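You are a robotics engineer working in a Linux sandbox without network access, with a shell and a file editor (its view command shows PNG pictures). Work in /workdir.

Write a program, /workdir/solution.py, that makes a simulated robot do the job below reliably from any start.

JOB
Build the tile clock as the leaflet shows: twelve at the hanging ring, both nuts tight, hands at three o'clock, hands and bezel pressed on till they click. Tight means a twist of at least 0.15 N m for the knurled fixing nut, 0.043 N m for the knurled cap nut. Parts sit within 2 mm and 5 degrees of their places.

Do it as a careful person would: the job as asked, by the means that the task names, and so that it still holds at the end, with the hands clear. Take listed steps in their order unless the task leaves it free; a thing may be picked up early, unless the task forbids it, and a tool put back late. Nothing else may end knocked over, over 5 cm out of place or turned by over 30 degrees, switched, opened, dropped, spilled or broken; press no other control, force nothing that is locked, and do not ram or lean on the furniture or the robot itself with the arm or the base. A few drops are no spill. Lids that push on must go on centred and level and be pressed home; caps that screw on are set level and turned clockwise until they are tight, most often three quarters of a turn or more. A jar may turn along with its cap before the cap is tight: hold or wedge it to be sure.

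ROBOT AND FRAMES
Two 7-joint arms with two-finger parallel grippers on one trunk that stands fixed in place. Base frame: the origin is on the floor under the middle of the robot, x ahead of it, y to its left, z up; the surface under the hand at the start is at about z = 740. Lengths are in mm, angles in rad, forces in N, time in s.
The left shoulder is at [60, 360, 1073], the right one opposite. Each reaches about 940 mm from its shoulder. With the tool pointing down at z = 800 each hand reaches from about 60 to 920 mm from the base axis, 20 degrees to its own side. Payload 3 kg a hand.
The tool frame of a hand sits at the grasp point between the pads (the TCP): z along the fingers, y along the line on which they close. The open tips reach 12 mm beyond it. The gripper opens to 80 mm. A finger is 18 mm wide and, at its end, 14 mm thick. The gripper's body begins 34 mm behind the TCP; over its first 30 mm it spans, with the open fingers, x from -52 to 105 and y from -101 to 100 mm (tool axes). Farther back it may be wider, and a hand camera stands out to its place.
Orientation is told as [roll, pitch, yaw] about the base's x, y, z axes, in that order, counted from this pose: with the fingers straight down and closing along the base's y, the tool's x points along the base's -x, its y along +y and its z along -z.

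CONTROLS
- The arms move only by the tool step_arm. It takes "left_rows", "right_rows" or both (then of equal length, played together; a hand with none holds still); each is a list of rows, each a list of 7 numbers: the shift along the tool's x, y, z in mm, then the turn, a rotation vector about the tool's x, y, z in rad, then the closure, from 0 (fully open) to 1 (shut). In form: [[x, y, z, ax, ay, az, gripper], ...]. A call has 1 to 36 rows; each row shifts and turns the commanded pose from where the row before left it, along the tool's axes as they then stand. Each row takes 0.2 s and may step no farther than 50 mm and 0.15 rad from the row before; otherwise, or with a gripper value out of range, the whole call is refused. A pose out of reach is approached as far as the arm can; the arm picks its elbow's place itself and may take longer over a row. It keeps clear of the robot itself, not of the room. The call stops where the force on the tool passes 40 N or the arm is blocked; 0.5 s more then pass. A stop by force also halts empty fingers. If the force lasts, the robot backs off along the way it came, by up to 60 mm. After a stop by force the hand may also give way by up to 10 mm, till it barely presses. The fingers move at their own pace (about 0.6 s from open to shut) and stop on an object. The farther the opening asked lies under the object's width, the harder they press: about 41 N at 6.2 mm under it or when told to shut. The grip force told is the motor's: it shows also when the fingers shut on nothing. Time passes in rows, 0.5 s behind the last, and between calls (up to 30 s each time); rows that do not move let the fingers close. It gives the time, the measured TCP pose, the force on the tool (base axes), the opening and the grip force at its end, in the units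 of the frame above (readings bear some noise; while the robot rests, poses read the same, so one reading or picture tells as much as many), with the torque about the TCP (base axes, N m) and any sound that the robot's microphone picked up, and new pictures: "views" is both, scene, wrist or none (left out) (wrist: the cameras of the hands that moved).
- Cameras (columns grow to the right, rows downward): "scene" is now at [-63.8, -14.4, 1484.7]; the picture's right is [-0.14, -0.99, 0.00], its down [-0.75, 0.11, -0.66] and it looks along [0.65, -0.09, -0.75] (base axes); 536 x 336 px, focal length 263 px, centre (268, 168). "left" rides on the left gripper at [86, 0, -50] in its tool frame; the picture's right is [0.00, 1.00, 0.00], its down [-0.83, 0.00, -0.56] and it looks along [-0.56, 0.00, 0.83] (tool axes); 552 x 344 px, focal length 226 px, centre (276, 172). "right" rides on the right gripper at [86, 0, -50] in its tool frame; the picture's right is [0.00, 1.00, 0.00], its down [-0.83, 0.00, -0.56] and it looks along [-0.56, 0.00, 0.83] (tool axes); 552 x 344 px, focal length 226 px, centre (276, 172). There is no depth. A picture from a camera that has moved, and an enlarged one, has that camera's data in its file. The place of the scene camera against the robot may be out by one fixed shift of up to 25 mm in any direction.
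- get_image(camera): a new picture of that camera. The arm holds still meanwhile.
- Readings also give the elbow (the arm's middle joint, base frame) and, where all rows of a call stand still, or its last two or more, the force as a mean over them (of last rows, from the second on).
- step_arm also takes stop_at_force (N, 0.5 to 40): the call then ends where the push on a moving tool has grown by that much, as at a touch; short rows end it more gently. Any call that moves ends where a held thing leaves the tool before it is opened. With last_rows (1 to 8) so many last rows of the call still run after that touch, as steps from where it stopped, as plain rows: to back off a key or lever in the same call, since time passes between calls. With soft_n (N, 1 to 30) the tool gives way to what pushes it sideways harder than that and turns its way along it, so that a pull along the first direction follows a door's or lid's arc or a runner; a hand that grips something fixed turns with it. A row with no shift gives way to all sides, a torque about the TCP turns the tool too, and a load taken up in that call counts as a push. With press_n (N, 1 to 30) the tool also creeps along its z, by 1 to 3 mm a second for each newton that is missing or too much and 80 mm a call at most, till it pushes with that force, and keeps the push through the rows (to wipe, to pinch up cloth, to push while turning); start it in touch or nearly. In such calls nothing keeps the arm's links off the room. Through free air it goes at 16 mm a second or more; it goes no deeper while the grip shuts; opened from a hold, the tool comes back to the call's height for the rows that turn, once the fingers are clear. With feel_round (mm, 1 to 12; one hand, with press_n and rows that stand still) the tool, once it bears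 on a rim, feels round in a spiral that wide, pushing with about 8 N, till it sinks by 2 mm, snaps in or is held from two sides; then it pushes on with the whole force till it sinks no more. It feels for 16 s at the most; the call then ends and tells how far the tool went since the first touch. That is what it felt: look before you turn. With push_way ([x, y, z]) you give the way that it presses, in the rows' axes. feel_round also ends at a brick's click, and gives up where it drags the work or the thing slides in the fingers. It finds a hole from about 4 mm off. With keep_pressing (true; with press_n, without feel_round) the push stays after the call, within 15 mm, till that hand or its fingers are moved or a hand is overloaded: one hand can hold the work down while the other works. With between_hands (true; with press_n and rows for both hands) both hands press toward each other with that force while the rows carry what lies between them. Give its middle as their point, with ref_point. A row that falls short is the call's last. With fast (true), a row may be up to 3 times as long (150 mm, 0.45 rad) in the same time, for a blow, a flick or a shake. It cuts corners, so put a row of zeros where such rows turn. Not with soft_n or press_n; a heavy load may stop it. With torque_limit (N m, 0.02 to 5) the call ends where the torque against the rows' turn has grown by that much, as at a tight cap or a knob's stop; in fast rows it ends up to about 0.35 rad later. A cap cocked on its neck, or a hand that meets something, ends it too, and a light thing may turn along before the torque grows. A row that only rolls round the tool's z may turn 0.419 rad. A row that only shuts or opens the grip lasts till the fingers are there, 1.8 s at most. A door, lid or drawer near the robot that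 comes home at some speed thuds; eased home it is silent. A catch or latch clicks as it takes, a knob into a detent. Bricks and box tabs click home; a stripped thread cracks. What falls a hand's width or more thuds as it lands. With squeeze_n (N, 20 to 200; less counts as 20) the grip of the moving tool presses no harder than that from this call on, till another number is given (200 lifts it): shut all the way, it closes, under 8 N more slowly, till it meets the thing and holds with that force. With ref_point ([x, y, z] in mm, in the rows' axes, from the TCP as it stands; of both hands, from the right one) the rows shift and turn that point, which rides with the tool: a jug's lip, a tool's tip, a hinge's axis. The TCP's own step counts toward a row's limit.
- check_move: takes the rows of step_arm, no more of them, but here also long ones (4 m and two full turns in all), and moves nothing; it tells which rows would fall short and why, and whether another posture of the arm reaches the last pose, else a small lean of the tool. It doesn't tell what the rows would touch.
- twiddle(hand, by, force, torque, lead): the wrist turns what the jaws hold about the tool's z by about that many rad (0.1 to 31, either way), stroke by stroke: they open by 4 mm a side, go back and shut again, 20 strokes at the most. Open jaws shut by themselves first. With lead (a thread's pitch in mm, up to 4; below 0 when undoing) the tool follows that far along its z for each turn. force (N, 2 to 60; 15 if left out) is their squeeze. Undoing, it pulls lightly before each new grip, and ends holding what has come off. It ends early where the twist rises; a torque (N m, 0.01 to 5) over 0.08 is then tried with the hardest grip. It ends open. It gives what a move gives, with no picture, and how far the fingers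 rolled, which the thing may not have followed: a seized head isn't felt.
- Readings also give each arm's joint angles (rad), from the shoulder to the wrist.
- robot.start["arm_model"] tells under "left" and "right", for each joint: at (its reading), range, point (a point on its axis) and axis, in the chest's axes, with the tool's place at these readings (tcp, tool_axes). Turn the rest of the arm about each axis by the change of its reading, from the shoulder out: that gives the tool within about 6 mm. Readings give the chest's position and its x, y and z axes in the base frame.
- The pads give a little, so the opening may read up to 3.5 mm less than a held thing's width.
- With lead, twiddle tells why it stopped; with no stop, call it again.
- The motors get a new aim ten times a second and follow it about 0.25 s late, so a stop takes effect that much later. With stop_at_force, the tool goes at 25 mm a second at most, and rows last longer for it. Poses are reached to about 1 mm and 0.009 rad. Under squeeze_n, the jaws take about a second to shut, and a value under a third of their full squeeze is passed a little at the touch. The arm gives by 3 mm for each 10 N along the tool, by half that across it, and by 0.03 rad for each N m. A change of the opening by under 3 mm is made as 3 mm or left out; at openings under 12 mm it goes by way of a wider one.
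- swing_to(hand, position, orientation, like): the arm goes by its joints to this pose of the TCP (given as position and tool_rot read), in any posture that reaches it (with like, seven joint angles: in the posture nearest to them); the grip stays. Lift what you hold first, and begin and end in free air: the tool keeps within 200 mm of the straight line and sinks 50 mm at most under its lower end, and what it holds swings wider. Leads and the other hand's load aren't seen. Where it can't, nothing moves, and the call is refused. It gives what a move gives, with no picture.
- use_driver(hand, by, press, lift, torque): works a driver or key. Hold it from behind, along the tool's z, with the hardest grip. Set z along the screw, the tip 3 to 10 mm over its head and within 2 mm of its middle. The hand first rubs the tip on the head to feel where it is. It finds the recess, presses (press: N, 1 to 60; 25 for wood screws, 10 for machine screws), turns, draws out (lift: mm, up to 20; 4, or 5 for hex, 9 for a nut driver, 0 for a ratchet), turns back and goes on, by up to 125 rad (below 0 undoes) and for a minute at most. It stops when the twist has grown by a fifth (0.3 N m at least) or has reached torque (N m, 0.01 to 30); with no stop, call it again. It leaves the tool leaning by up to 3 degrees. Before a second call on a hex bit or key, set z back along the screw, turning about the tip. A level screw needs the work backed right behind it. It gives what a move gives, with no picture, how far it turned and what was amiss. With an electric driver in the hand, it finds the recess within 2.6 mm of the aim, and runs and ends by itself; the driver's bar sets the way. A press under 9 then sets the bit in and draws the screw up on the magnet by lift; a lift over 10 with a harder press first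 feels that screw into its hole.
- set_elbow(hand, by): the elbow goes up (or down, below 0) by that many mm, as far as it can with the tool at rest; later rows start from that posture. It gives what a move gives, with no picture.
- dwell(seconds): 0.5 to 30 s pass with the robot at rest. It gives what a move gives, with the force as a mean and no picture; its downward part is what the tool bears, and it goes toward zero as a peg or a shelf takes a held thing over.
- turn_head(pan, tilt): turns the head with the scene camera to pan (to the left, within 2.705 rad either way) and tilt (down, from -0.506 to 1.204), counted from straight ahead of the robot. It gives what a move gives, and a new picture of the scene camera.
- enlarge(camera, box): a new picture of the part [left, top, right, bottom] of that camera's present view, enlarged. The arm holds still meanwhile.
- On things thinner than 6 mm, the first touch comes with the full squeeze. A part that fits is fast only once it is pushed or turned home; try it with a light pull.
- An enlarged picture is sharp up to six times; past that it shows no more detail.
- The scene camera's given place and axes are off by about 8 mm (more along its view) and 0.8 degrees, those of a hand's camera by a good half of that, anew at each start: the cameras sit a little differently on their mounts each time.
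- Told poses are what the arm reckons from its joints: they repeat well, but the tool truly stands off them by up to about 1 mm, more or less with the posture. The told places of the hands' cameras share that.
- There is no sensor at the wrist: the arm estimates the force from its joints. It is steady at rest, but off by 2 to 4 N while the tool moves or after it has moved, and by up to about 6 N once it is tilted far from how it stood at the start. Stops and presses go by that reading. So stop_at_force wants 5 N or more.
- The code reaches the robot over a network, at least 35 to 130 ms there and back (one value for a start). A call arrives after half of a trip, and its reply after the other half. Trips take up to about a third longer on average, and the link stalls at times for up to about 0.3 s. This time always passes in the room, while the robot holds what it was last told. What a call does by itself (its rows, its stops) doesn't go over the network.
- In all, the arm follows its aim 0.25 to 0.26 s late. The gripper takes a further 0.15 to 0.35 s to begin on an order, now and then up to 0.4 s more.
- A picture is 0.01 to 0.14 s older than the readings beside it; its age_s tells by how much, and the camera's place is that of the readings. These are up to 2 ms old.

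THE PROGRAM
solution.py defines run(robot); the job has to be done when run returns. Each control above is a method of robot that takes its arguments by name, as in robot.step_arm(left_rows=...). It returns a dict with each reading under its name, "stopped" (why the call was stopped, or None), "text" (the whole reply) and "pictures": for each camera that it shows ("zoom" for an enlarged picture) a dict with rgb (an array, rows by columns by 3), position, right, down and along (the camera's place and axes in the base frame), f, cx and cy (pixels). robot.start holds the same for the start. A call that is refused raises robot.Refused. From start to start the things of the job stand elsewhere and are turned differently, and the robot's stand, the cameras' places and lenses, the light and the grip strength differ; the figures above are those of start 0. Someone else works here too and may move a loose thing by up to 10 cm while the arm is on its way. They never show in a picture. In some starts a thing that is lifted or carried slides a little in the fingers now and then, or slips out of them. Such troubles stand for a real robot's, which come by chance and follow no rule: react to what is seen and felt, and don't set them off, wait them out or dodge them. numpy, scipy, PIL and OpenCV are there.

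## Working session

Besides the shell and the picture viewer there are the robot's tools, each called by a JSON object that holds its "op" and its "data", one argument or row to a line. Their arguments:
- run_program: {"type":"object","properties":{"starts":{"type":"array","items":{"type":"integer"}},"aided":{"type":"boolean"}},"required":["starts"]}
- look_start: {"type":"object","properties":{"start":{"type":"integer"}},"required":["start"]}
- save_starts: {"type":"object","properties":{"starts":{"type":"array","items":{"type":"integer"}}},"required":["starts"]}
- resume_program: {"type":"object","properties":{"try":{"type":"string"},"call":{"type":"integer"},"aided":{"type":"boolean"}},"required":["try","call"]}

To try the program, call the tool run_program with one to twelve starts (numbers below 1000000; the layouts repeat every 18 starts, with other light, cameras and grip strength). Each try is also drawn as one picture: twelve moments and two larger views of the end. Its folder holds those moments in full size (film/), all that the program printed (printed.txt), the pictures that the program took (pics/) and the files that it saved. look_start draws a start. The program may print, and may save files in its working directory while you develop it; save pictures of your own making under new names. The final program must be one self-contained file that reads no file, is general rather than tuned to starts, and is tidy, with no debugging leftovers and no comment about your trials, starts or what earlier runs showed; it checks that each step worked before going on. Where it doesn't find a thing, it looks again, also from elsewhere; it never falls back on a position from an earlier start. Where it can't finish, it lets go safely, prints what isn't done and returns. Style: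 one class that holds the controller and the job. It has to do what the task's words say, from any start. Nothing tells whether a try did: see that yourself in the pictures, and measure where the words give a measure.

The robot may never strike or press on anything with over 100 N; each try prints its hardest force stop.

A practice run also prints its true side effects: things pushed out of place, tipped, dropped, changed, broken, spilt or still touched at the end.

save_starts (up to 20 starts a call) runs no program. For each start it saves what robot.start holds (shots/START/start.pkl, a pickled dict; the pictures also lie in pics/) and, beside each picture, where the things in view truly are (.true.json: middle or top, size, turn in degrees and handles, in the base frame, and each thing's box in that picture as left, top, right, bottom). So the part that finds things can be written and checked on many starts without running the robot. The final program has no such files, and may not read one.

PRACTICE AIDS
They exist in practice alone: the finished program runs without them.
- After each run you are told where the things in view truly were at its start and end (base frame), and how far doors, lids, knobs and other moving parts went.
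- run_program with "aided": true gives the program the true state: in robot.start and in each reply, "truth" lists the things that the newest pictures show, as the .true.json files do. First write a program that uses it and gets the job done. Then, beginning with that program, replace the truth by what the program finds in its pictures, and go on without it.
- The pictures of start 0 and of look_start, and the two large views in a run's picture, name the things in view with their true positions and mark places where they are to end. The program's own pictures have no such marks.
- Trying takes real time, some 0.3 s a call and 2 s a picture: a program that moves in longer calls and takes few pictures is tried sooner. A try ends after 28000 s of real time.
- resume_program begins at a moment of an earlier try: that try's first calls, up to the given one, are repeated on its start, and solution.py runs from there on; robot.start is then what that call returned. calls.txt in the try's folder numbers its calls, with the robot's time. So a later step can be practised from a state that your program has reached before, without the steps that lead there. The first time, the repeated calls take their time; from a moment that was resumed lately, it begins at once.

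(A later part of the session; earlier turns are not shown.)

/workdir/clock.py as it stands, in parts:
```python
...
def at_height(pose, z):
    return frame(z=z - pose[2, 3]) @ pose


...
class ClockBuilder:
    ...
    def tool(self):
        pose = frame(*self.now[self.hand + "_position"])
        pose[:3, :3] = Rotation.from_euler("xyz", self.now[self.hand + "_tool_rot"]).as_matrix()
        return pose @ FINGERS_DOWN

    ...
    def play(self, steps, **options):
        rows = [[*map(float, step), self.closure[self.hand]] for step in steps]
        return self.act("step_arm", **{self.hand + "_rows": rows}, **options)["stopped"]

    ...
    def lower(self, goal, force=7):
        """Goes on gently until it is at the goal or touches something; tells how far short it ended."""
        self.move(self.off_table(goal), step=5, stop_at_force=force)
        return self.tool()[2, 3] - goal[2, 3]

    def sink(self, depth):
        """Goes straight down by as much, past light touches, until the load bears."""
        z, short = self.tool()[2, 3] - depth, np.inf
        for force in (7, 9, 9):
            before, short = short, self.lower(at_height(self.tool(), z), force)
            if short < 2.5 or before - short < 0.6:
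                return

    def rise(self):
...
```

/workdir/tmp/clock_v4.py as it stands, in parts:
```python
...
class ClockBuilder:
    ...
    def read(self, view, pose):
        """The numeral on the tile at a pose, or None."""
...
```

```bash
cd /workdir; ls; cat tmp/chk.py; cat tmp/st.sh; cat tmp/ep.sh
```

```text
__pycache__
clock.py
dev.py
edit.py
exp.py
harness.py
pics
runs
shots
solution.py
start0
tmp
vis.py
# chk.py run-prefix: hands' angles against the dial in the last pictures of plain runs, and a montage
import sys,glob,json; sys.path.insert(0,'/workdir'); sys.path.insert(0,'/workdir/tmp')
from harness import *
from PIL import Image
ims=[]
for d in sorted(sum([glob.glob('/workdir/runs/%s*'%p) for p in sys.argv[1:]],[])):
    P=sorted(glob.glob(d+'/pics/*_zoom.png'),key=lambda p:int(os.path.basename(p).split('_')[0]))[-2:]
    j=json.load(open(P[0][:-3]+'json')); rgb=np.array(Image.open(P[0]).convert('RGB'))
    eye=np.eye(4); eye[:3,:3]=Rotation.from_matrix(np.array([j['right'],j['down'],j['along']]).T).as_matrix(); eye[:3,3]=j['position']
    v={**j,'rgb':rgb,'eye':eye,'pixels':gaussian_filter(rgb.astype(float),(.9,.9,0))}
    b=ClockBuilder.__new__(ClockBuilder); b.fitted={n:THINGS[n].seat for n in STEPS}; b.hand='left'; b.mount={'left':CAMERA_MOUNT}; b.load=None; b.heights={'left':740,'right':740}
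    ray=eye[:3,:3]@[(rgb.shape[1]/2-j['cx'])/j['f'],(rgb.shape[0]/2-j['cy'])/j['f'],1]; c=eye[:3,3]+ray*(764-eye[2,3])/ray[2]
    b.places={'case':frame(*c)}
    marks=thing(np.vstack([moved(THINGS[n].seat,THINGS[n].marks[::2]) for n in NUMERALS]),GREY,np.radians(np.arange(-12,12.1,1)),grain=1.5)
    starts=sorted([f for dz in range(-9,10,3) for f in b.search(v,marks,frame(*c)@frame(z=dz),45)[:1]],key=lambda f:-f[0])[:3]
    sh,case=surest(b.fit([v],marks,p,(5,5,.02,.05),(3,1.5,.7)) for _,p in starts); out=[]
    for n in POINTERS:
        s,p=surest(b.fit([v],THINGS[n],case@THINGS[n].seat@frame(yaw=t),(.3,.5,.005,.05),(2,1,.6)) for t in np.arange(-.2,.21,.05))
        out.append('%s %.2f %.1f deg'%(n[:4],s,np.degrees(heading(inv(case@THINGS[n].seat)@p))))
    print(os.path.basename(d),'dial %.2f'%sh,p6(case),out)
    # the dial straightened, seen from above, beside the last close-up
    g=np.arange(-115,135,1.0); X,Y=np.meshgrid(g[::-1],-np.arange(-110,110,1.0),indexing='ij')
    uv=b.project(v,carry(case,np.c_[X.ravel(),Y.ravel(),np.full(X.size,6.)])).reshape(*X.shape,2).astype(np.float32)
    top=cv2.remap(rgb,uv[...,0],uv[...,1],cv2.INTER_LINEAR); last=np.array(Image.open(P[1]).convert('RGB'))
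    last=cv2.resize(last[:,104:448],(250,250),interpolation=cv2.INTER_AREA)
    im=np.ascontiguousarray(np.hstack([top,last])); cv2.putText(im,d.split('start')[1],(4,16),0,.6,(0,255,0),2); ims.append(im)
while len(ims)%3: ims.append(ims[0]*0)
Image.fromarray(np.vstack([np.hstack(ims[i:i+3]) for i in range(0,len(ims),3)])).save('/workdir/tmp/a.png')
# stress summary: per injected/troubled step the list of troubles
for d in $(ls -d /workdir/runs/${1}* | sort -V); do echo "== $(basename $d)"
awk '{if(match($0,/#[0-9]+/)) c=substr($0,RSTART,RLENGTH)} /BUG/{print "   BUG " c " " substr($0,1,250)} /^GAVE UP/{printf " => GAVE UP"; next} /^[A-Za-z ]+: /&&!/^Not done/{split($0,a,": "); m=substr($0,length(a[1])+3); gsub(/the /,"",m); gsub(a[1] " ","",m); if(m~/injected/){p=a[1]; first=c; fresh=1; next}; if(m~/left tool/)m="SLIP"; if(a[1]!=q){printf "\n  %s%s:",a[1],(a[1]==p?"*":""); q=a[1]}; printf " %s %s;",c,substr(m,1,42)}' $d/log.txt; echo; done
# ep.sh run 'start pattern' [lines] [skip]: condensed episode
awk "/$2/{p=1} p" runs/$(echo $1 | sed 's/_/_start/')/log.txt | grep -v "travel\|track_case\|identify\|fit \[v[0-9]*\] \(shape\|board\)\|board\|seek case\|round case\|point case\|\[case\|-> True\|-> False\|-> \[\]\|recognise\|scan\|let_go\|None (\|slide_goal\|install\|fetch\|recover\|sits\|!! \| seek \|bring\|-> (" | awk '/fit \[v[0-9]+ v/{if(match($0,/ [01]\.[0-9][0-9] /)){s=substr($0,RSTART,RLENGTH)+0; if(s>best){best=s;bl=$0}}; next} /fit \[/{next} {if(bl){print bl; bl=""; best=0}; print}' | sed 's/^ *//; s/ t[0-9]* r[0-9]*//; s/ d (.*//; s/the force on the tool//' | cut -c1-150 | tail -n +${4:-1} | head -${3:-50}
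```

```bash
cd /workdir && ls -d */ | head -30; ls tries 2>/dev/null | tail -40
```

```text
__pycache__/
pics/
runs/
shots/
start0/
tmp/
```

```bash
cd /workdir && for d in runs/063_* runs/064_*; do echo "$d: $(grep -c . $d/calls.txt) calls; $(grep -n -i 'force on the tool\|passed 40\|over 40' $d/calls.txt | head -3)"; done | cut -c1-260; ls runs/063_start36; head -5 runs/063_start36/calls.txt | cut -c1-200; df -h /workdir | tail -1
```

```text
runs/063_start36: 774 calls; 
runs/063_start37: 846 calls; 
runs/063_start38: 699 calls; 
runs/063_start39: 743 calls; 
runs/063_start40: 721 calls; 
runs/063_start41: 690 calls; 
runs/063_start60: 680 calls; 
runs/063_start61: 728 calls; 
runs/063_start62: 789 calls; 
runs/063_start63: 908 calls; 
runs/063_start64: 726 calls; 
runs/063_start65: 829 calls; 
runs/064_start54: 797 calls; 
runs/064_start55: 709 calls; 
runs/064_start56: 677 calls; 
runs/064_start57: 802 calls; 
runs/064_start58: 778 calls; 
runs/064_start59: 766 calls; 
runs/064_start66: 923 calls; 
runs/064_start67: 1296 calls; 
runs/064_start68: 699 calls; 
runs/064_start69: 812 calls; 
runs/064_start70: 784 calls; 
runs/064_start71: 919 calls; 
calls.txt
film
film.png
pics
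printed.txt
solution.py
1 1.3 s swing_to
2 2.9 s swing_to
3 4.6 s swing_to
4 4.7 s get_image
5 4.8 s enlarge
/dev/vda        252G   13G   69G  17% /
```

```bash
cd /workdir && grep -l "40 N\|force on the tool" runs/064_*/log.txt runs/065_*/log.txt | head -30; grep -h "force on the tool" runs/064_*/log.txt | cut -c1-220 | head; cat harness.py | head -120
```

```text
runs/064_start54/log.txt
runs/064_start55/log.txt
runs/064_start56/log.txt
runs/064_start57/log.txt
runs/064_start58/log.txt
runs/064_start59/log.txt
runs/064_start66/log.txt
runs/064_start67/log.txt
runs/064_start68/log.txt
runs/064_start69/log.txt
runs/064_start70/log.txt
runs/064_start71/log.txt
runs/065_start72/log.txt
runs/065_start73/log.txt
runs/065_start75/log.txt
runs/065_start76/log.txt
runs/065_start78/log.txt
runs/065_start79/log.txt
runs/065_start81/log.txt
runs/065_start82/log.txt
runs/065_start84/log.txt
runs/065_start85/log.txt
runs/065_start87/log.txt
runs/065_start88/log.txt
      #99 step_arm {'stop_at_force': 7} (622.7 -82.7 777.7|-97.6|-0.7 0.2) F [1.1, -1.0, 1.9] w 48.80 | row 2 (left hand): the force on the tool changed by as much as was asked; the commanded pose now li | heard None 
      #115 step_arm {'stop_at_force': 7} (776.0 -29.9 763.5|18.7|-0.1 -8.7) F [-1.4, 1.3, 0.7] w 0.00 | row 17 (right hand): the force on the tool changed by as much as was asked; the commanded pose now  | heard None 
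      #140 step_arm {'stop_at_force': 7} (549.4 -140.1 778.5|-6.6|0.3 -0.6) F [-2.2, 3.8, -1.0] w 48.80 | row 2 (right hand): the force on the tool changed by as much as was asked; the commanded pose now l | heard None 
      #165 step_arm {'stop_at_force': 7} (494.3 -66.3 777.4|-97.4|0.3 -0.3) F [-0.7, -1.3, 1.5] w 48.80 | row 2 (left hand): the force on the tool changed by as much as was asked; the commanded pose now li | heard None 
      #190 step_arm {'stop_at_force': 7} (567.2 -10.3 776.9|173.4|0.1 -0.1) F [-0.9, 2.6, 2.4] w 48.80 | row 2 (right hand): the force on the tool changed by as much as was asked; the commanded pose now l | heard None 
      #216 step_arm {'stop_at_force': 7} (610.7 -114.9 778.8|53.0|0.1 0.1) F [-3.2, 2.1, 1.2] w 48.80 | row 2 (right hand): the force on the tool changed by as much as was asked; the commanded pose now l | heard None 
      #217 step_arm {'stop_at_force': 9} (610.5 -115.1 778.5|53.0|0.2 0.1) F [-1.2, 2.1, -0.7] w 48.80 | row 2 (right hand): the force on the tool changed by as much as was asked; the commanded pose now l | heard None 
      #240 step_arm {'stop_at_force': 7} (578.8 -131.3 777.0|23.9|0.3 -0.3) F [-1.0, 3.5, 0.5] w 48.80 | row 2 (right hand): the force on the tool changed by as much as was asked; the commanded pose now l | heard None 
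      #265 step_arm {'stop_at_force': 7} (514.7 -124.3 776.2|-35.6|-0.3 0.1) F [-0.2, 2.6, 1.9] w 48.80 | row 2 (right hand): the force on the tool changed by as much as was asked; the commanded pose now l | heard None 
      #288 step_arm {'stop_at_force': 7} (494.8 -96.9 776.5|-65.9|0.3 -0.1) F [-1.3, 2.7, 0.2] w 48.80 | row 2 (right hand): the force on the tool changed by as much as was asked; the commanded pose now l | heard None 
"""dev harness: traces ClockBuilder, saves state per call and views"""
import sys,os,time,pickle,traceback,functools,importlib,json
sys.path.insert(0,'/workdir')
import clock
from clock import *
np.set_printoptions(precision=2,suppress=True,linewidth=200)
def u6(P):
    x=untwist(P); x[3:]=np.degrees(x[3:]); return x
def p6(P):
    if P[2,2]<0: P=P@FINGERS_DOWN
    t=np.degrees(untwist(inv(level(P))@P)[3:5])
    return '(%.1f %.1f %.1f|%.1f|%.1f %.1f)'%(*P[:3,3],np.degrees(heading(P)),*t)
def fmt(a):
    if isinstance(a,np.ndarray) and a.shape==(4,4): return p6(a)
    if isinstance(a,(float,np.floating)): return '%.2f'%a
    if isinstance(a,dict): return 'v%s'%a['id'] if 'id' in a else '{..}'
    if isinstance(a,(list,tuple)): return '['+' '.join(map(fmt,a[:20]))+']'
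    if isinstance(a,SimpleNamespace): return next((k for k,v in THINGS.items() if v is a),'shape')
    if isinstance(a,np.ndarray): return str(a) if a.size<7 else 'arr'
    return str(a)
STATE=('lens','mount','closure','hand','table','snaps','places','fitted','load','held')
QUIET={'fit_on_seat','off_table','act','tool','opening','shoulder','bearing','wrist_turn','reach','obstacles','clearance','strain','between','play','stay','move','go','look','look_at','covered','project','sample','search','match','misses','softened','dial','viewpoint','fit_case','use','park','rise','jaws','ground','holding','seat','riders','room','note','spare_reach','free_spots','draw_case_near','everything','posture','swing','nearer_hand','landmark','askew','grounded','holds','grip_for','touches','complete'}
class Traced(ClockBuilder):
    def __init__(self,robot,resume=None):
        self.calls=0; self.depth=0; self.views=[]; self.t0=time.time(); self.states={}
        if resume:
            d,n=resume; d=rundir(d)
            S=pickle.load(open(f'/workdir/runs/{d}/states.pkl','rb'))
            robot.start=dict(robot.start); robot.start['pictures']=S['lens']
        ClockBuilder.__init__(self,robot)
        if resume:
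            self.__dict__.update(pickle.loads(S[n])); self.calls=n
            self.surveyed='board' in self.places; self.balked=[]; self.attempt=0
            if 'table' in self.__dict__: t=self.__dict__.pop('table'); self.heights={'left':t,'right':t+1}
    def say(self,*a): print(' '*self.depth+' '.join(map(fmt,a)))
    def act(self,control,**args):
        self.states[self.calls]=pickle.dumps({k:v for k,v in self.__dict__.items() if k not in ('robot','now','lens','views','states','calls','depth','t0')})
        r=ClockBuilder.act(self,control,**args); self.calls+=1
        extra={k:v for k,v in args.items() if k not in('left_rows','right_rows','box','camera','hand','squeeze_n')}
        if r.get('stopped') or r.get('heard') or control=='twiddle' or 'press_n' in extra:
            self.say(f'#{self.calls}',control,str(extra),self.tool(),'F',str(self.now[self.hand+'_contact_force']),'w',self.opening(),'|',str(r.get('stopped'))[:110].replace('stopped in ',''),'| heard',r.get('heard'),r.get('fingers rolled',''))
        return r
    def look(self,*a,**k):
        v=ClockBuilder.look(self,*a,**k); v['id']=len(self.views); v['call']=self.calls
        self.views.append({**{k:x for k,x in v.items() if k!='pixels'},'mask':np.packbits(np.isnan(v['pixels'][...,0])),'hand':self.hand,'opening':self.opening()}); return v
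    def save(self):
        self.states[self.calls]=pickle.dumps({k:v for k,v in self.__dict__.items() if k not in ('robot','now','lens','views','states','calls','depth','t0')})
        pickle.dump({**self.states,'lens':self.lens},open('states.pkl','wb'))
        pickle.dump([{**v,'rgb':cv2.imencode('.png',v['rgb'])[1]} for v in self.views],open('views.pkl','wb'))
def traced(name):
    f=getattr(ClockBuilder,name)
    @functools.wraps(f)
    def g(self,*a,**k):
        leaf=name in('fit','identify','sits','lower','settle','plan','travel')
        if not leaf and name not in('spot','spot_case'): self.say(f'#{self.calls} t{self.now["clock"]:.0f} r{time.time()-self.t0:.0f}',self.hand[0].upper(),name,*a)
        self.depth+=1
        try: r=f(self,*a,**k)
        except Exception as e:
            if not getattr(e,'told',0):
                self.say('!!',name,e,self.tool(),str(self.now[self.hand+'_joint angles']),'' if type(e) is RuntimeError else 'BUG? '+repr(e)+str([(f.name,f.lineno) for f in traceback.extract_tb(e.__traceback__)][-4:])); e.told=1
            raise
        finally: self.depth-=1
        if name=='fit': self.say('fit',a[0],a[1],r[0],r[1],'d',inv(a[2])@r[1])
        elif name in('settle','travel'): self.say(name,self.tool(),'err',str(self.tool()[:3,3]-a[0][:3,3]),'q',str(np.array(self.now[self.hand+'_joint angles'])))
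        elif name=='plan':
            if sys._getframe(1).f_code.co_name=='fetch': self.say('plan',r.strain,r.hand,r.grip)
        elif name=='sits': self.say('sits',a[0],r,inv(self.seat(a[0]))@self.places[a[0]])
        elif name=='identify':
            if sys._getframe(1).f_code.co_name!='measure': self.say(name,a[0],r)
        elif leaf: self.say(name,*a[:1],'->',r)
        elif r is not None and not isinstance(r,dict) and name not in('spot','glance','spot_case'): self.say(' ->',r)
        if name in('pick','check_load'): self.say(' held',FINGERS_DOWN@self.held,'w',self.opening(),self.now[self.hand+'_grasp_force'])
        if name=='calibrate': self.say(' mount',str(u6(inv(CAMERA_MOUNT)@self.mount[self.hand])),self.places['case'])
        return r
    return g
for n,f in list(vars(ClockBuilder).items()):
    if callable(f) and not n.startswith('_') and n not in QUIET and not isinstance(f,staticmethod): setattr(Traced,n,traced(n))
def inject(plan):
    '''plan: {name: fraction}; lets that part slip once, at that share of its carry to the case'''
    plan=dict(plan); go=ClockBuilder.go
    def faulty(self,*goals,**o):
        if self.load in plan and sys._getframe(1).f_code.co_name=='convey' and len(goals)>4:
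            f=plan.pop(self.load); poses=[self.tool()]
            k=max(1,int(f*len(goals))) if f<=1 else next((i for i,g in enumerate(goals) if apart(g,self.places['case'])<f),len(goals)-2)
            for g in goals[:k+2]: poses+=self.between(poses[-1],g,25)
            poses=poses[:37]; rows=[[*map(float,untwist(inv(a)@b)),1.0] for a,b in zip(poses,poses[1:])]
            for r in rows[-4:]: r[6]=1-(THINGS[self.load].width+4)/80
            self.act('step_arm',**{self.hand+'_rows':rows}); self.say('INJECT',self.load,self.tool()@self.held); self.jaws(0)
            raise RuntimeError('the held thing left the tool (injected)')
        return go(self,*goals,**o)
    Traced.go=faulty
def main(robot,job=lambda b:b.build(),resume=None):
    out=sys.stdout; sys.stdout=open('log.txt','w',buffering=1)
    b=Traced(robot,resume)
    try: job(b)
    except Exception as e: print('EXC',repr(e),[(f.name,f.lineno) for f in traceback.extract_tb(e.__traceback__) if 'harness' not in f.filename])
    finally:
        b.save(); print('END calls',b.calls,'views',len(b.views),'real',round(time.time()-b.t0),'fitted',len(b.fitted))
        sys.stdout=out; print('fitted',len(b.fitted),'calls',b.calls,'real',round(time.time()-b.t0))
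def rundir(run):
    if '_' in run and 'start' not in run: run=run.replace('_','_start')
    L=sorted(os.listdir('/workdir/runs'))
    return run if run in L else [x for x in L if x.startswith(run)][-1]
def load(run):
    d=rundir(run)
    V=pickle.load(open(f'/workdir/runs/{d}/views.pkl','rb'))
    for v in V: v['rgb']=cv2.imdecode(v['rgb'],1)
    return V,pickle.load(open(f'/workdir/runs/{d}/states.pkl','rb'))
def full(v):
    m=np.unpackbits(v['mask'])[:v['rgb'].shape[0]*v['rgb'].shape[1]].reshape(v['rgb'].shape[:2])
    return {**v,'pixels':np.where(m[...,None],np.nan,gaussian_filter(v['rgb'].astype(float),(.9,.9,0)))}
def offline(S,call):
    b=ClockBuilder.__new__(ClockBuilder); b.__dict__.update(pickle.loads(S[call])); return b
def stress(robot,tiles=6,others=7):
    rng=np.random.default_rng(int(abs(sum(robot.start['left_position'])*10)))
    plan={n:rng.uniform(60,140) for n in rng.permutation(NUMERALS)[:tiles]}
    plan.update({n:rng.uniform(.25,.95) for n in rng.permutation(STEPS[12:])[:others]})
    inject(plan); clock.ATTEMPTS=5
    def job(b):
        bad=0
```

```bash
cd /workdir && grep -h "force on the tool" runs/064_*/log.txt runs/065_*/log.txt runs/06[0-2]_*/log.txt | grep -v "changed by as much" | cut -c1-230 | head -40; grep -H -i "stop\|hardest" runs/063_*/printed.txt | cut -c1-250
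```

```text
    #274 step_arm {} (686.7 59.8 776.1|-176.3|-0.0 -0.1) F [-0.8, -1.0, 2.3] w 56.80 | row 1 (right hand): the force on the tool passed its limit at 40 N (the readings are from after the | heard None 
   #287 step_arm {'press_n': 8, 'feel_round': 4} (506.9 -168.2 778.4|-9.2|4.1 0.3) F [-0.3, 0.7, -3.2] w 48.80 | row 4 (right hand): the force on the tool passed its limit at 40 N (the readings are from after the | heard None 
   #409 step_arm {} (526.1 -37.5 776.3|171.3|-0.0 -0.8) F [0.8, 0.3, -1.2] w 51.80 | row 1 (right hand): the force on the tool passed its limit at 40 N (the readings are from after the | heard None 
    #448 step_arm {'press_n': 12} (568.9 -151.6 786.3|73.7|-0.1 0.1) F [-0.5, -0.5, -2.0] w 9.20 | row 9 (right hand): the force on the tool passed its limit at 40 N (the readings are from after the | heard None 
    !! slide stopped in row 9 (right hand): the force on the tool passed its limit at 40 N (the readings are from after the stop); the commanded pose is now the measured one (568.9 -151.6 786.3|73.7|-0.1 0.1) [0.393, 0.511, -0.003
I: stopped in row 9 (right hand): the force on the tool passed its limit at 40 N (the readings are from after the stop); the commanded pose is now the measured one
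   #726 step_arm {'press_n': 8, 'feel_round': 3} (434.2 -84.7 781.9|110.5|-1.1 0.4) F [-1.5, -0.7, -0.8] w 48.80 | row 4 (right hand): the force on the tool passed its limit at 40 N (the readings are from after the | heard None 
  #1283 step_arm {} (549.0 -131.8 782.7|5.8|0.1 0.0) F [0.2, 0.7, -2.6] w 24.40 | row 1 (right hand): the force on the tool passed its limit at 40 N (the readings are from after the | heard None 
    #1781 step_arm {'press_n': 12} (610.1 279.8 753.7|-85.8|0.0 -8.3) F [0.1, -1.5, 0.5] w 0.00 | row 5 (left hand): the force on the tool passed its limit at 40 N (the readings are from after the  | heard None 
    !! slide stopped in row 5 (left hand): the force on the tool passed its limit at 40 N (the readings are from after the stop); the commanded pose is now the measured one (610.1 279.8 753.7|-85.8|0.0 -8.3) [-0.052, 0.613, 0.175,
minute hand: stopped in row 5 (left hand): the force on the tool passed its limit at 40 N (the readings are from after the stop); the commanded pose is now the measured one
   #440 step_arm {'press_n': 8, 'feel_round': 3} (578.2 -76.8 781.9|121.3|-1.3 0.2) F [-0.5, -0.3, 1.3] w 48.60 | row 4 (right hand): the force on the tool passed its limit at 40 N (the readings are from after the | heard None 
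    #1267 step_arm {'press_n': 12} (629.5 259.5 753.6|-80.2|-0.0 -8.2) F [-4.3, -0.2, 5.6] w 10.10 | row 9 (left hand): the force on the tool passed its limit at 40 N (the readings are from after the  | heard None 
    !! slide stopped in row 9 (left hand): the force on the tool passed its limit at 40 N (the readings are from after the stop); the commanded pose is now the measured one (629.5 259.5 753.6|-80.2|-0.0 -8.2) [0.0, 0.648, 0.155, 2
hour hand: stopped in row 9 (left hand): the force on the tool passed its limit at 40 N (the readings are from after the stop); the commanded pose is now the measured one
    #1313 step_arm {'press_n': 12} (634.6 279.5 757.5|-91.0|0.0 0.0) F [-1.1, -1.8, 1.6] w 10.10 | row 4 (left hand): the force on the tool passed its limit at 40 N (the readings are from after the  | heard None 
    !! slide stopped in row 4 (left hand): the force on the tool passed its limit at 40 N (the readings are from after the stop); the commanded pose is now the measured one (634.6 279.5 757.5|-91.0|0.0 0.0) [0.134, 0.641, 0.003, 2
hour hand: stopped in row 4 (left hand): the force on the tool passed its limit at 40 N (the readings are from after the stop); the commanded pose is now the measured one
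     #295 step_arm {'stop_at_force': 9} (570.9 -158.8 776.5|-7.1|0.3 -0.1) F [-1.9, -1.3, 0.5] w 48.80 | row 1 (right hand): the force on the tool passed its limit at 40 N (the readings are from after the | heard None 
    #1298 step_arm {'stop_at_force': 7} (578.8 177.2 752.3|-1.1|-0.0 0.1) F [0.7, -1.3, -0.6] w 24.80 | row 4 (left hand): the force on the tool passed its limit at 40 N (the readings are from after the  | heard None 
   #191 step_arm {} (698.4 -120.0 776.1|-2.5|-0.0 0.5) F [1.2, 1.2, 0.8] w 53.80 | row 1 (right hand): the force on the tool passed its limit at 40 N (the readings are from after the | heard None 
     #1226 step_arm {'stop_at_force': 7} (816.2 338.5 763.7|-51.9|0.3 -8.8) F [-3.7, -0.5, 2.3] w 10.00 | row 17 (left hand): the force on the tool passed its limit at 40 N (the readings are from after the | heard None 
     #310 step_arm {'stop_at_force': 7} (607.8 -132.1 776.3|26.6|-0.2 -0.1) F [0.3, -3.1, -0.3] w 48.80 | row 2 (right hand): the force on the tool passed its limit at 40 N (the readings are from after the | heard None 
     #332 step_arm {'stop_at_force': 7} (594.3 -198.2 762.3|96.1|0.0 -0.1) F [0.7, 1.6, 0.3] w 10.00 | row 17 (right hand): the force on the tool passed its limit at 40 N (the readings are from after th | heard None 
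   #546 step_arm {} (656.8 95.0 773.6|-154.8|26.2 0.0) F [1.9, 0.9, 2.7] w 19.00 | row 2 (left hand): the force on the tool passed its limit at 40 N (the readings are from after the  | heard None 
   !! pick stopped in row 2 (left hand): the force on the tool passed its limit at 40 N (the readings are from after the stop); the commanded pose is now the measured one (656.8 95.0 773.6|-154.8|26.2 0.0) [-0.087, 0.803, 0.487, 1
VIII: stopped in row 2 (left hand): the force on the tool passed its limit at 40 N (the readings are from after the stop); the commanded pose is now the measured one
   #139 step_arm {} (697.4 -58.9 776.6|-84.1|-0.1 0.3) F [0.5, 0.5, 1.8] w 53.90 | row 1 (left hand): the force on the tool passed its limit at 40 N (the readings are from after the  | heard None 
    #1592 step_arm {'press_n': 12} (651.9 122.3 787.3|-70.3|0.2 0.4) F [0.4, 1.4, 0.7] w 0.00 | row 4 (left hand): the force on the tool passed its limit at 40 N (the readings are from after the  | heard None 
    !! slide stopped in row 4 (left hand): the force on the tool passed its limit at 40 N (the readings are from after the stop); the commanded pose is now the measured one (651.9 122.3 787.3|-70.3|0.2 0.4) [0.38, 0.689, 0.003, 1.
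minute hand: stopped in row 4 (left hand): the force on the tool passed its limit at 40 N (the readings are from after the stop); the commanded pose is now the measured one
    #174 step_arm {} (544.6 -62.9 776.8|-85.2|0.1 0.0) F [-0.3, 0.3, 1.9] w 56.80 | row 1 (left hand): the force on the tool passed its limit at 40 N (the readings are from after the  | heard None 
     #403 step_arm {'press_n': 12} (847.9 199.8 753.2|-24.9|0.2 -17.4) F [0.9, -1.4, 0.1] w 0.00 | row 3 (left hand): the force on the tool passed its limit at 40 N (the readings are from after the  | heard None 
     !! slide stopped in row 3 (left hand): the force on the tool passed its limit at 40 N (the readings are from after the stop); the commanded pose is now the measured one (847.9 199.8 753.2|-24.9|0.2 -17.4) [0.143, 1.152, 0.075
VIII: stopped in row 3 (left hand): the force on the tool passed its limit at 40 N (the readings are from after the stop); the commanded pose is now the measured one
runs/063_start37/printed.txt:III: stopped in row 7 (right hand): the held thing left the tool; the commanded pose is now the measured one
runs/063_start37/printed.txt:XI: stopped in row 14 (right hand): the held thing left the tool; the commanded pose is now the measured one
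runs/063_start37/printed.txt:washer: stopped in row 9 (left hand): the held thing left the tool; the commanded pose is now the measured one
```

```bash
cd /workdir && cp clock.py tmp/clock_run065.py && python3 - <<'E'
s=open('clock.py').read()
a='''        """Goes straight down by as much, past light touches, until the load bears."""
        z, short = self.tool()[2, 3] - depth, np.inf
        for force in (7, 9, 9):
            before, short = short, self.lower(at_height(self.tool(), z), force)
            if short < 2.5 or before - short < 0.6:
                return
'''
b='''        """Goes straight down by as much, past light touches, until the load bears; then takes the push off."""
        z, short = self.tool()[2, 3] - depth, np.inf
        for force in (7, 9, 9):
            before, short = short, self.lower(at_height(self.tool(), z), force)
            if short < 2.5 or before - short < 0.6:
                break
        if 1.2 < short < 2.5 and not self.now["stopped"]:
            self.play([[0, 0, 0.5 - short, 0, 0, 0]])
'''
assert s.count(a)==1
open('clock.py','w').write(s.replace(a,b))
E
awk 'length>120{print FILENAME": "FNR": "length}' clock.py; python3 -m pyflakes clock.py 2>&1 | head; python3 -m pycodestyle --max-line-length=120 clock.py 2>&1 | head -5
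```

```text
clock.py: 230: 124
clock.py: 234: 121
clock.py: 242: 126
clock.py: 243: 126
clock.py: 373: 123
clock.py: 460: 127
clock.py: 594: 121
clock.py: 614: 121
clock.py: 658: 122
clock.py: 698: 122
clock.py: 707: 124
clock.py: 789: 122
clock.py: 795: 122
clock.py: 840: 123
clock.py: 842: 124
clock.py: 870: 122
clock.py: 871: 126
clock.py: 877: 130
clock.py: 892: 121
clock.py: 918: 122
clock.py: 1085: 126
clock.py: 1087: 125
clock.py: 1123: 124
clock.py: 1131: 121
clock.py: 1142: 123
clock.py: 1144: 128
clock.py: 1169: 126
clock.py: 1189: 121
clock.py: 1209: 129
python3.13: No module named pyflakes
python3.13: No module named pycodestyle
```

```bash
cd /workdir && cp clock.py tmp/before_wrap.py && python3 - <<'E'
L=open('clock.py').read().split('\n')
for i,l in enumerate(L):
    if len(l)>120:
        print(i+1,repr(l))
E
```

```text
230 '    "hour hand": spindle_part(pointer_edges(2.9, (-16.7, 4.3), (-7.5, 2.6), (8, 2.3), (39.6, 1.7), (39.7, 4.8), (44.7, 6.5),'
234 '    "cap nut": spindle_part([circle_edges(6.8, 9.6, 9)], (94, 0.4, 13.5), 30, 4.3, 14, 12, 2.5, tint=tint(4, 11, 0.2, 1),'
242 '                  np.vstack([circle_edges(107, -4, 0, 96), RING, *[circle_edges(r, 0, 0, r // 2) for r in range(20, 101, 16)],'
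243 '                             *[circle_edges(r, z, 0, 8) for r, z in ((5, 8), (5, 16), (3, 25), (2, SPINDLE_HEIGHT))]])[:, :3],'
373 '        balked = sum(apart(pose, other) < 8 and abs(np.sin(heading(pose) - heading(other))) < 0.6 for other in self.balked)'
460 '                           orientation=Rotation.from_matrix((pose @ FINGERS_DOWN)[:3, :3]).as_euler("xyz").tolist())["stopped"]'
594 '        along, outward = (self.project(view, placed[:, :3] + 0.1 * way) - uv for way in (placed[:, 6:9], placed[:, 3:6]))'
614 '        return np.sum((self.project(view, carry(pose, matched.points)) - matched.uv) * matched.across, 1) / matched.scale'
658 '            return max(POINTERS, key=lambda name: self.fit([view], THINGS[name], pose, (1, 1, 0.01, 0.02), (1.5, 0.7))[0])'
698 '        starts = [found for rise in range(-20, 21, 4) for found in self.search(view, dial, frame(z=rise) @ guess, 30)[:1]]'
707 '        return surest(self.fit_case(view, pose @ frame(yaw=turn), (4, 2, 1)) for pose in poses for turn in (0, -0.05, 0.05))'
789 '        share, pose = surest(self.fit(views, part, start, (3, 3, 0.15, 0.001 if part.round else 0.1)) for start in starts)'
795 '        """Seeks a thing from three sides of a place, beginning with another side each time; tells whether it is found."""'
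840 '            off = [self.misses({**view, "eye": view["tool"] @ CAMERA_MOUNT @ twist(x[:6])}, case @ twist(x[6:12]), matched)'
842 '            return np.r_[0.3 * self.softened(np.concatenate(off), 0.3), x[:3] / 8, x[3:6] / 0.01, x[8] / 5, x[9:11] / 0.003]'
870 '        mates = ["case"] if name in NUMERALS else ["case", *self.fitted]  # at its seat it is meant to come close to these'
871 '        around, beside = (self.obstacles([name, *mates] if apart(pose, self.seat(name)) < 6 else [name], above=pose[2, 3] + 2)'
877 '            options += [SimpleNamespace(strain=picks[a] + puts[b] + 6 * (a > 1 and not part.round), hand=hand, grip=part.grips[a],'
892 '        """A function that tells how far a thing at some pose would lie from all the others that reach above a height."""'
918 '        for hand, (rank, handle), yaw, lean in product(HANDS, enumerate(THINGS[name].handles), turns(16), (0, 0.15, 0.3)):'
1085 '            shape, yaws, margin = thing(part.edges[part.edges[:, 0] > 12], COLOUR, part.yaws), np.linspace(-0.7, 0.7, 21), 0.1'
1087 '        fits = [surest(self.fit([view], shape, seat @ frame(z=lift, yaw=yaw), (*slack, 0.001 if part.round else 0.05), spans)'
1123 '        """Looks for a part on its seat or above it; tells whether the least share of its edges show, and notes its pose."""'
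1131 '        view = self.look(np.vstack([carry(frame(z=lift) @ seat, part.edges[:, :3]) for lift in (0, part.entry)]), margin)'
1142 '        """Whether a part was last seen true to its seat, and no higher above it than given; a loose hand may be turned."""'
1144 '        return (apart(off, frame()) < 1.8 and -3 < off[2, 3] < height + 1.8 and tilt(off) < (0.018 if name == "bezel" else 0.04)'
1169 '            reply = self.act("twiddle", hand=self.hand, by=7.4, lead=thread.pitch, force=thread.squeeze, torque=thread.torque)'
1189 '        pairs = [{hand: top @ frame(yaw=yaw) @ upright(0, 95 * SIDE[hand], 0, -SIDE[hand] * np.pi / 2) for hand in HANDS}'
1209 '                self.act("step_arm", press_n=force, **{hand + "_rows": [[0] * 6 + [self.closure[hand]]] * 6 for hand in touches})'
```

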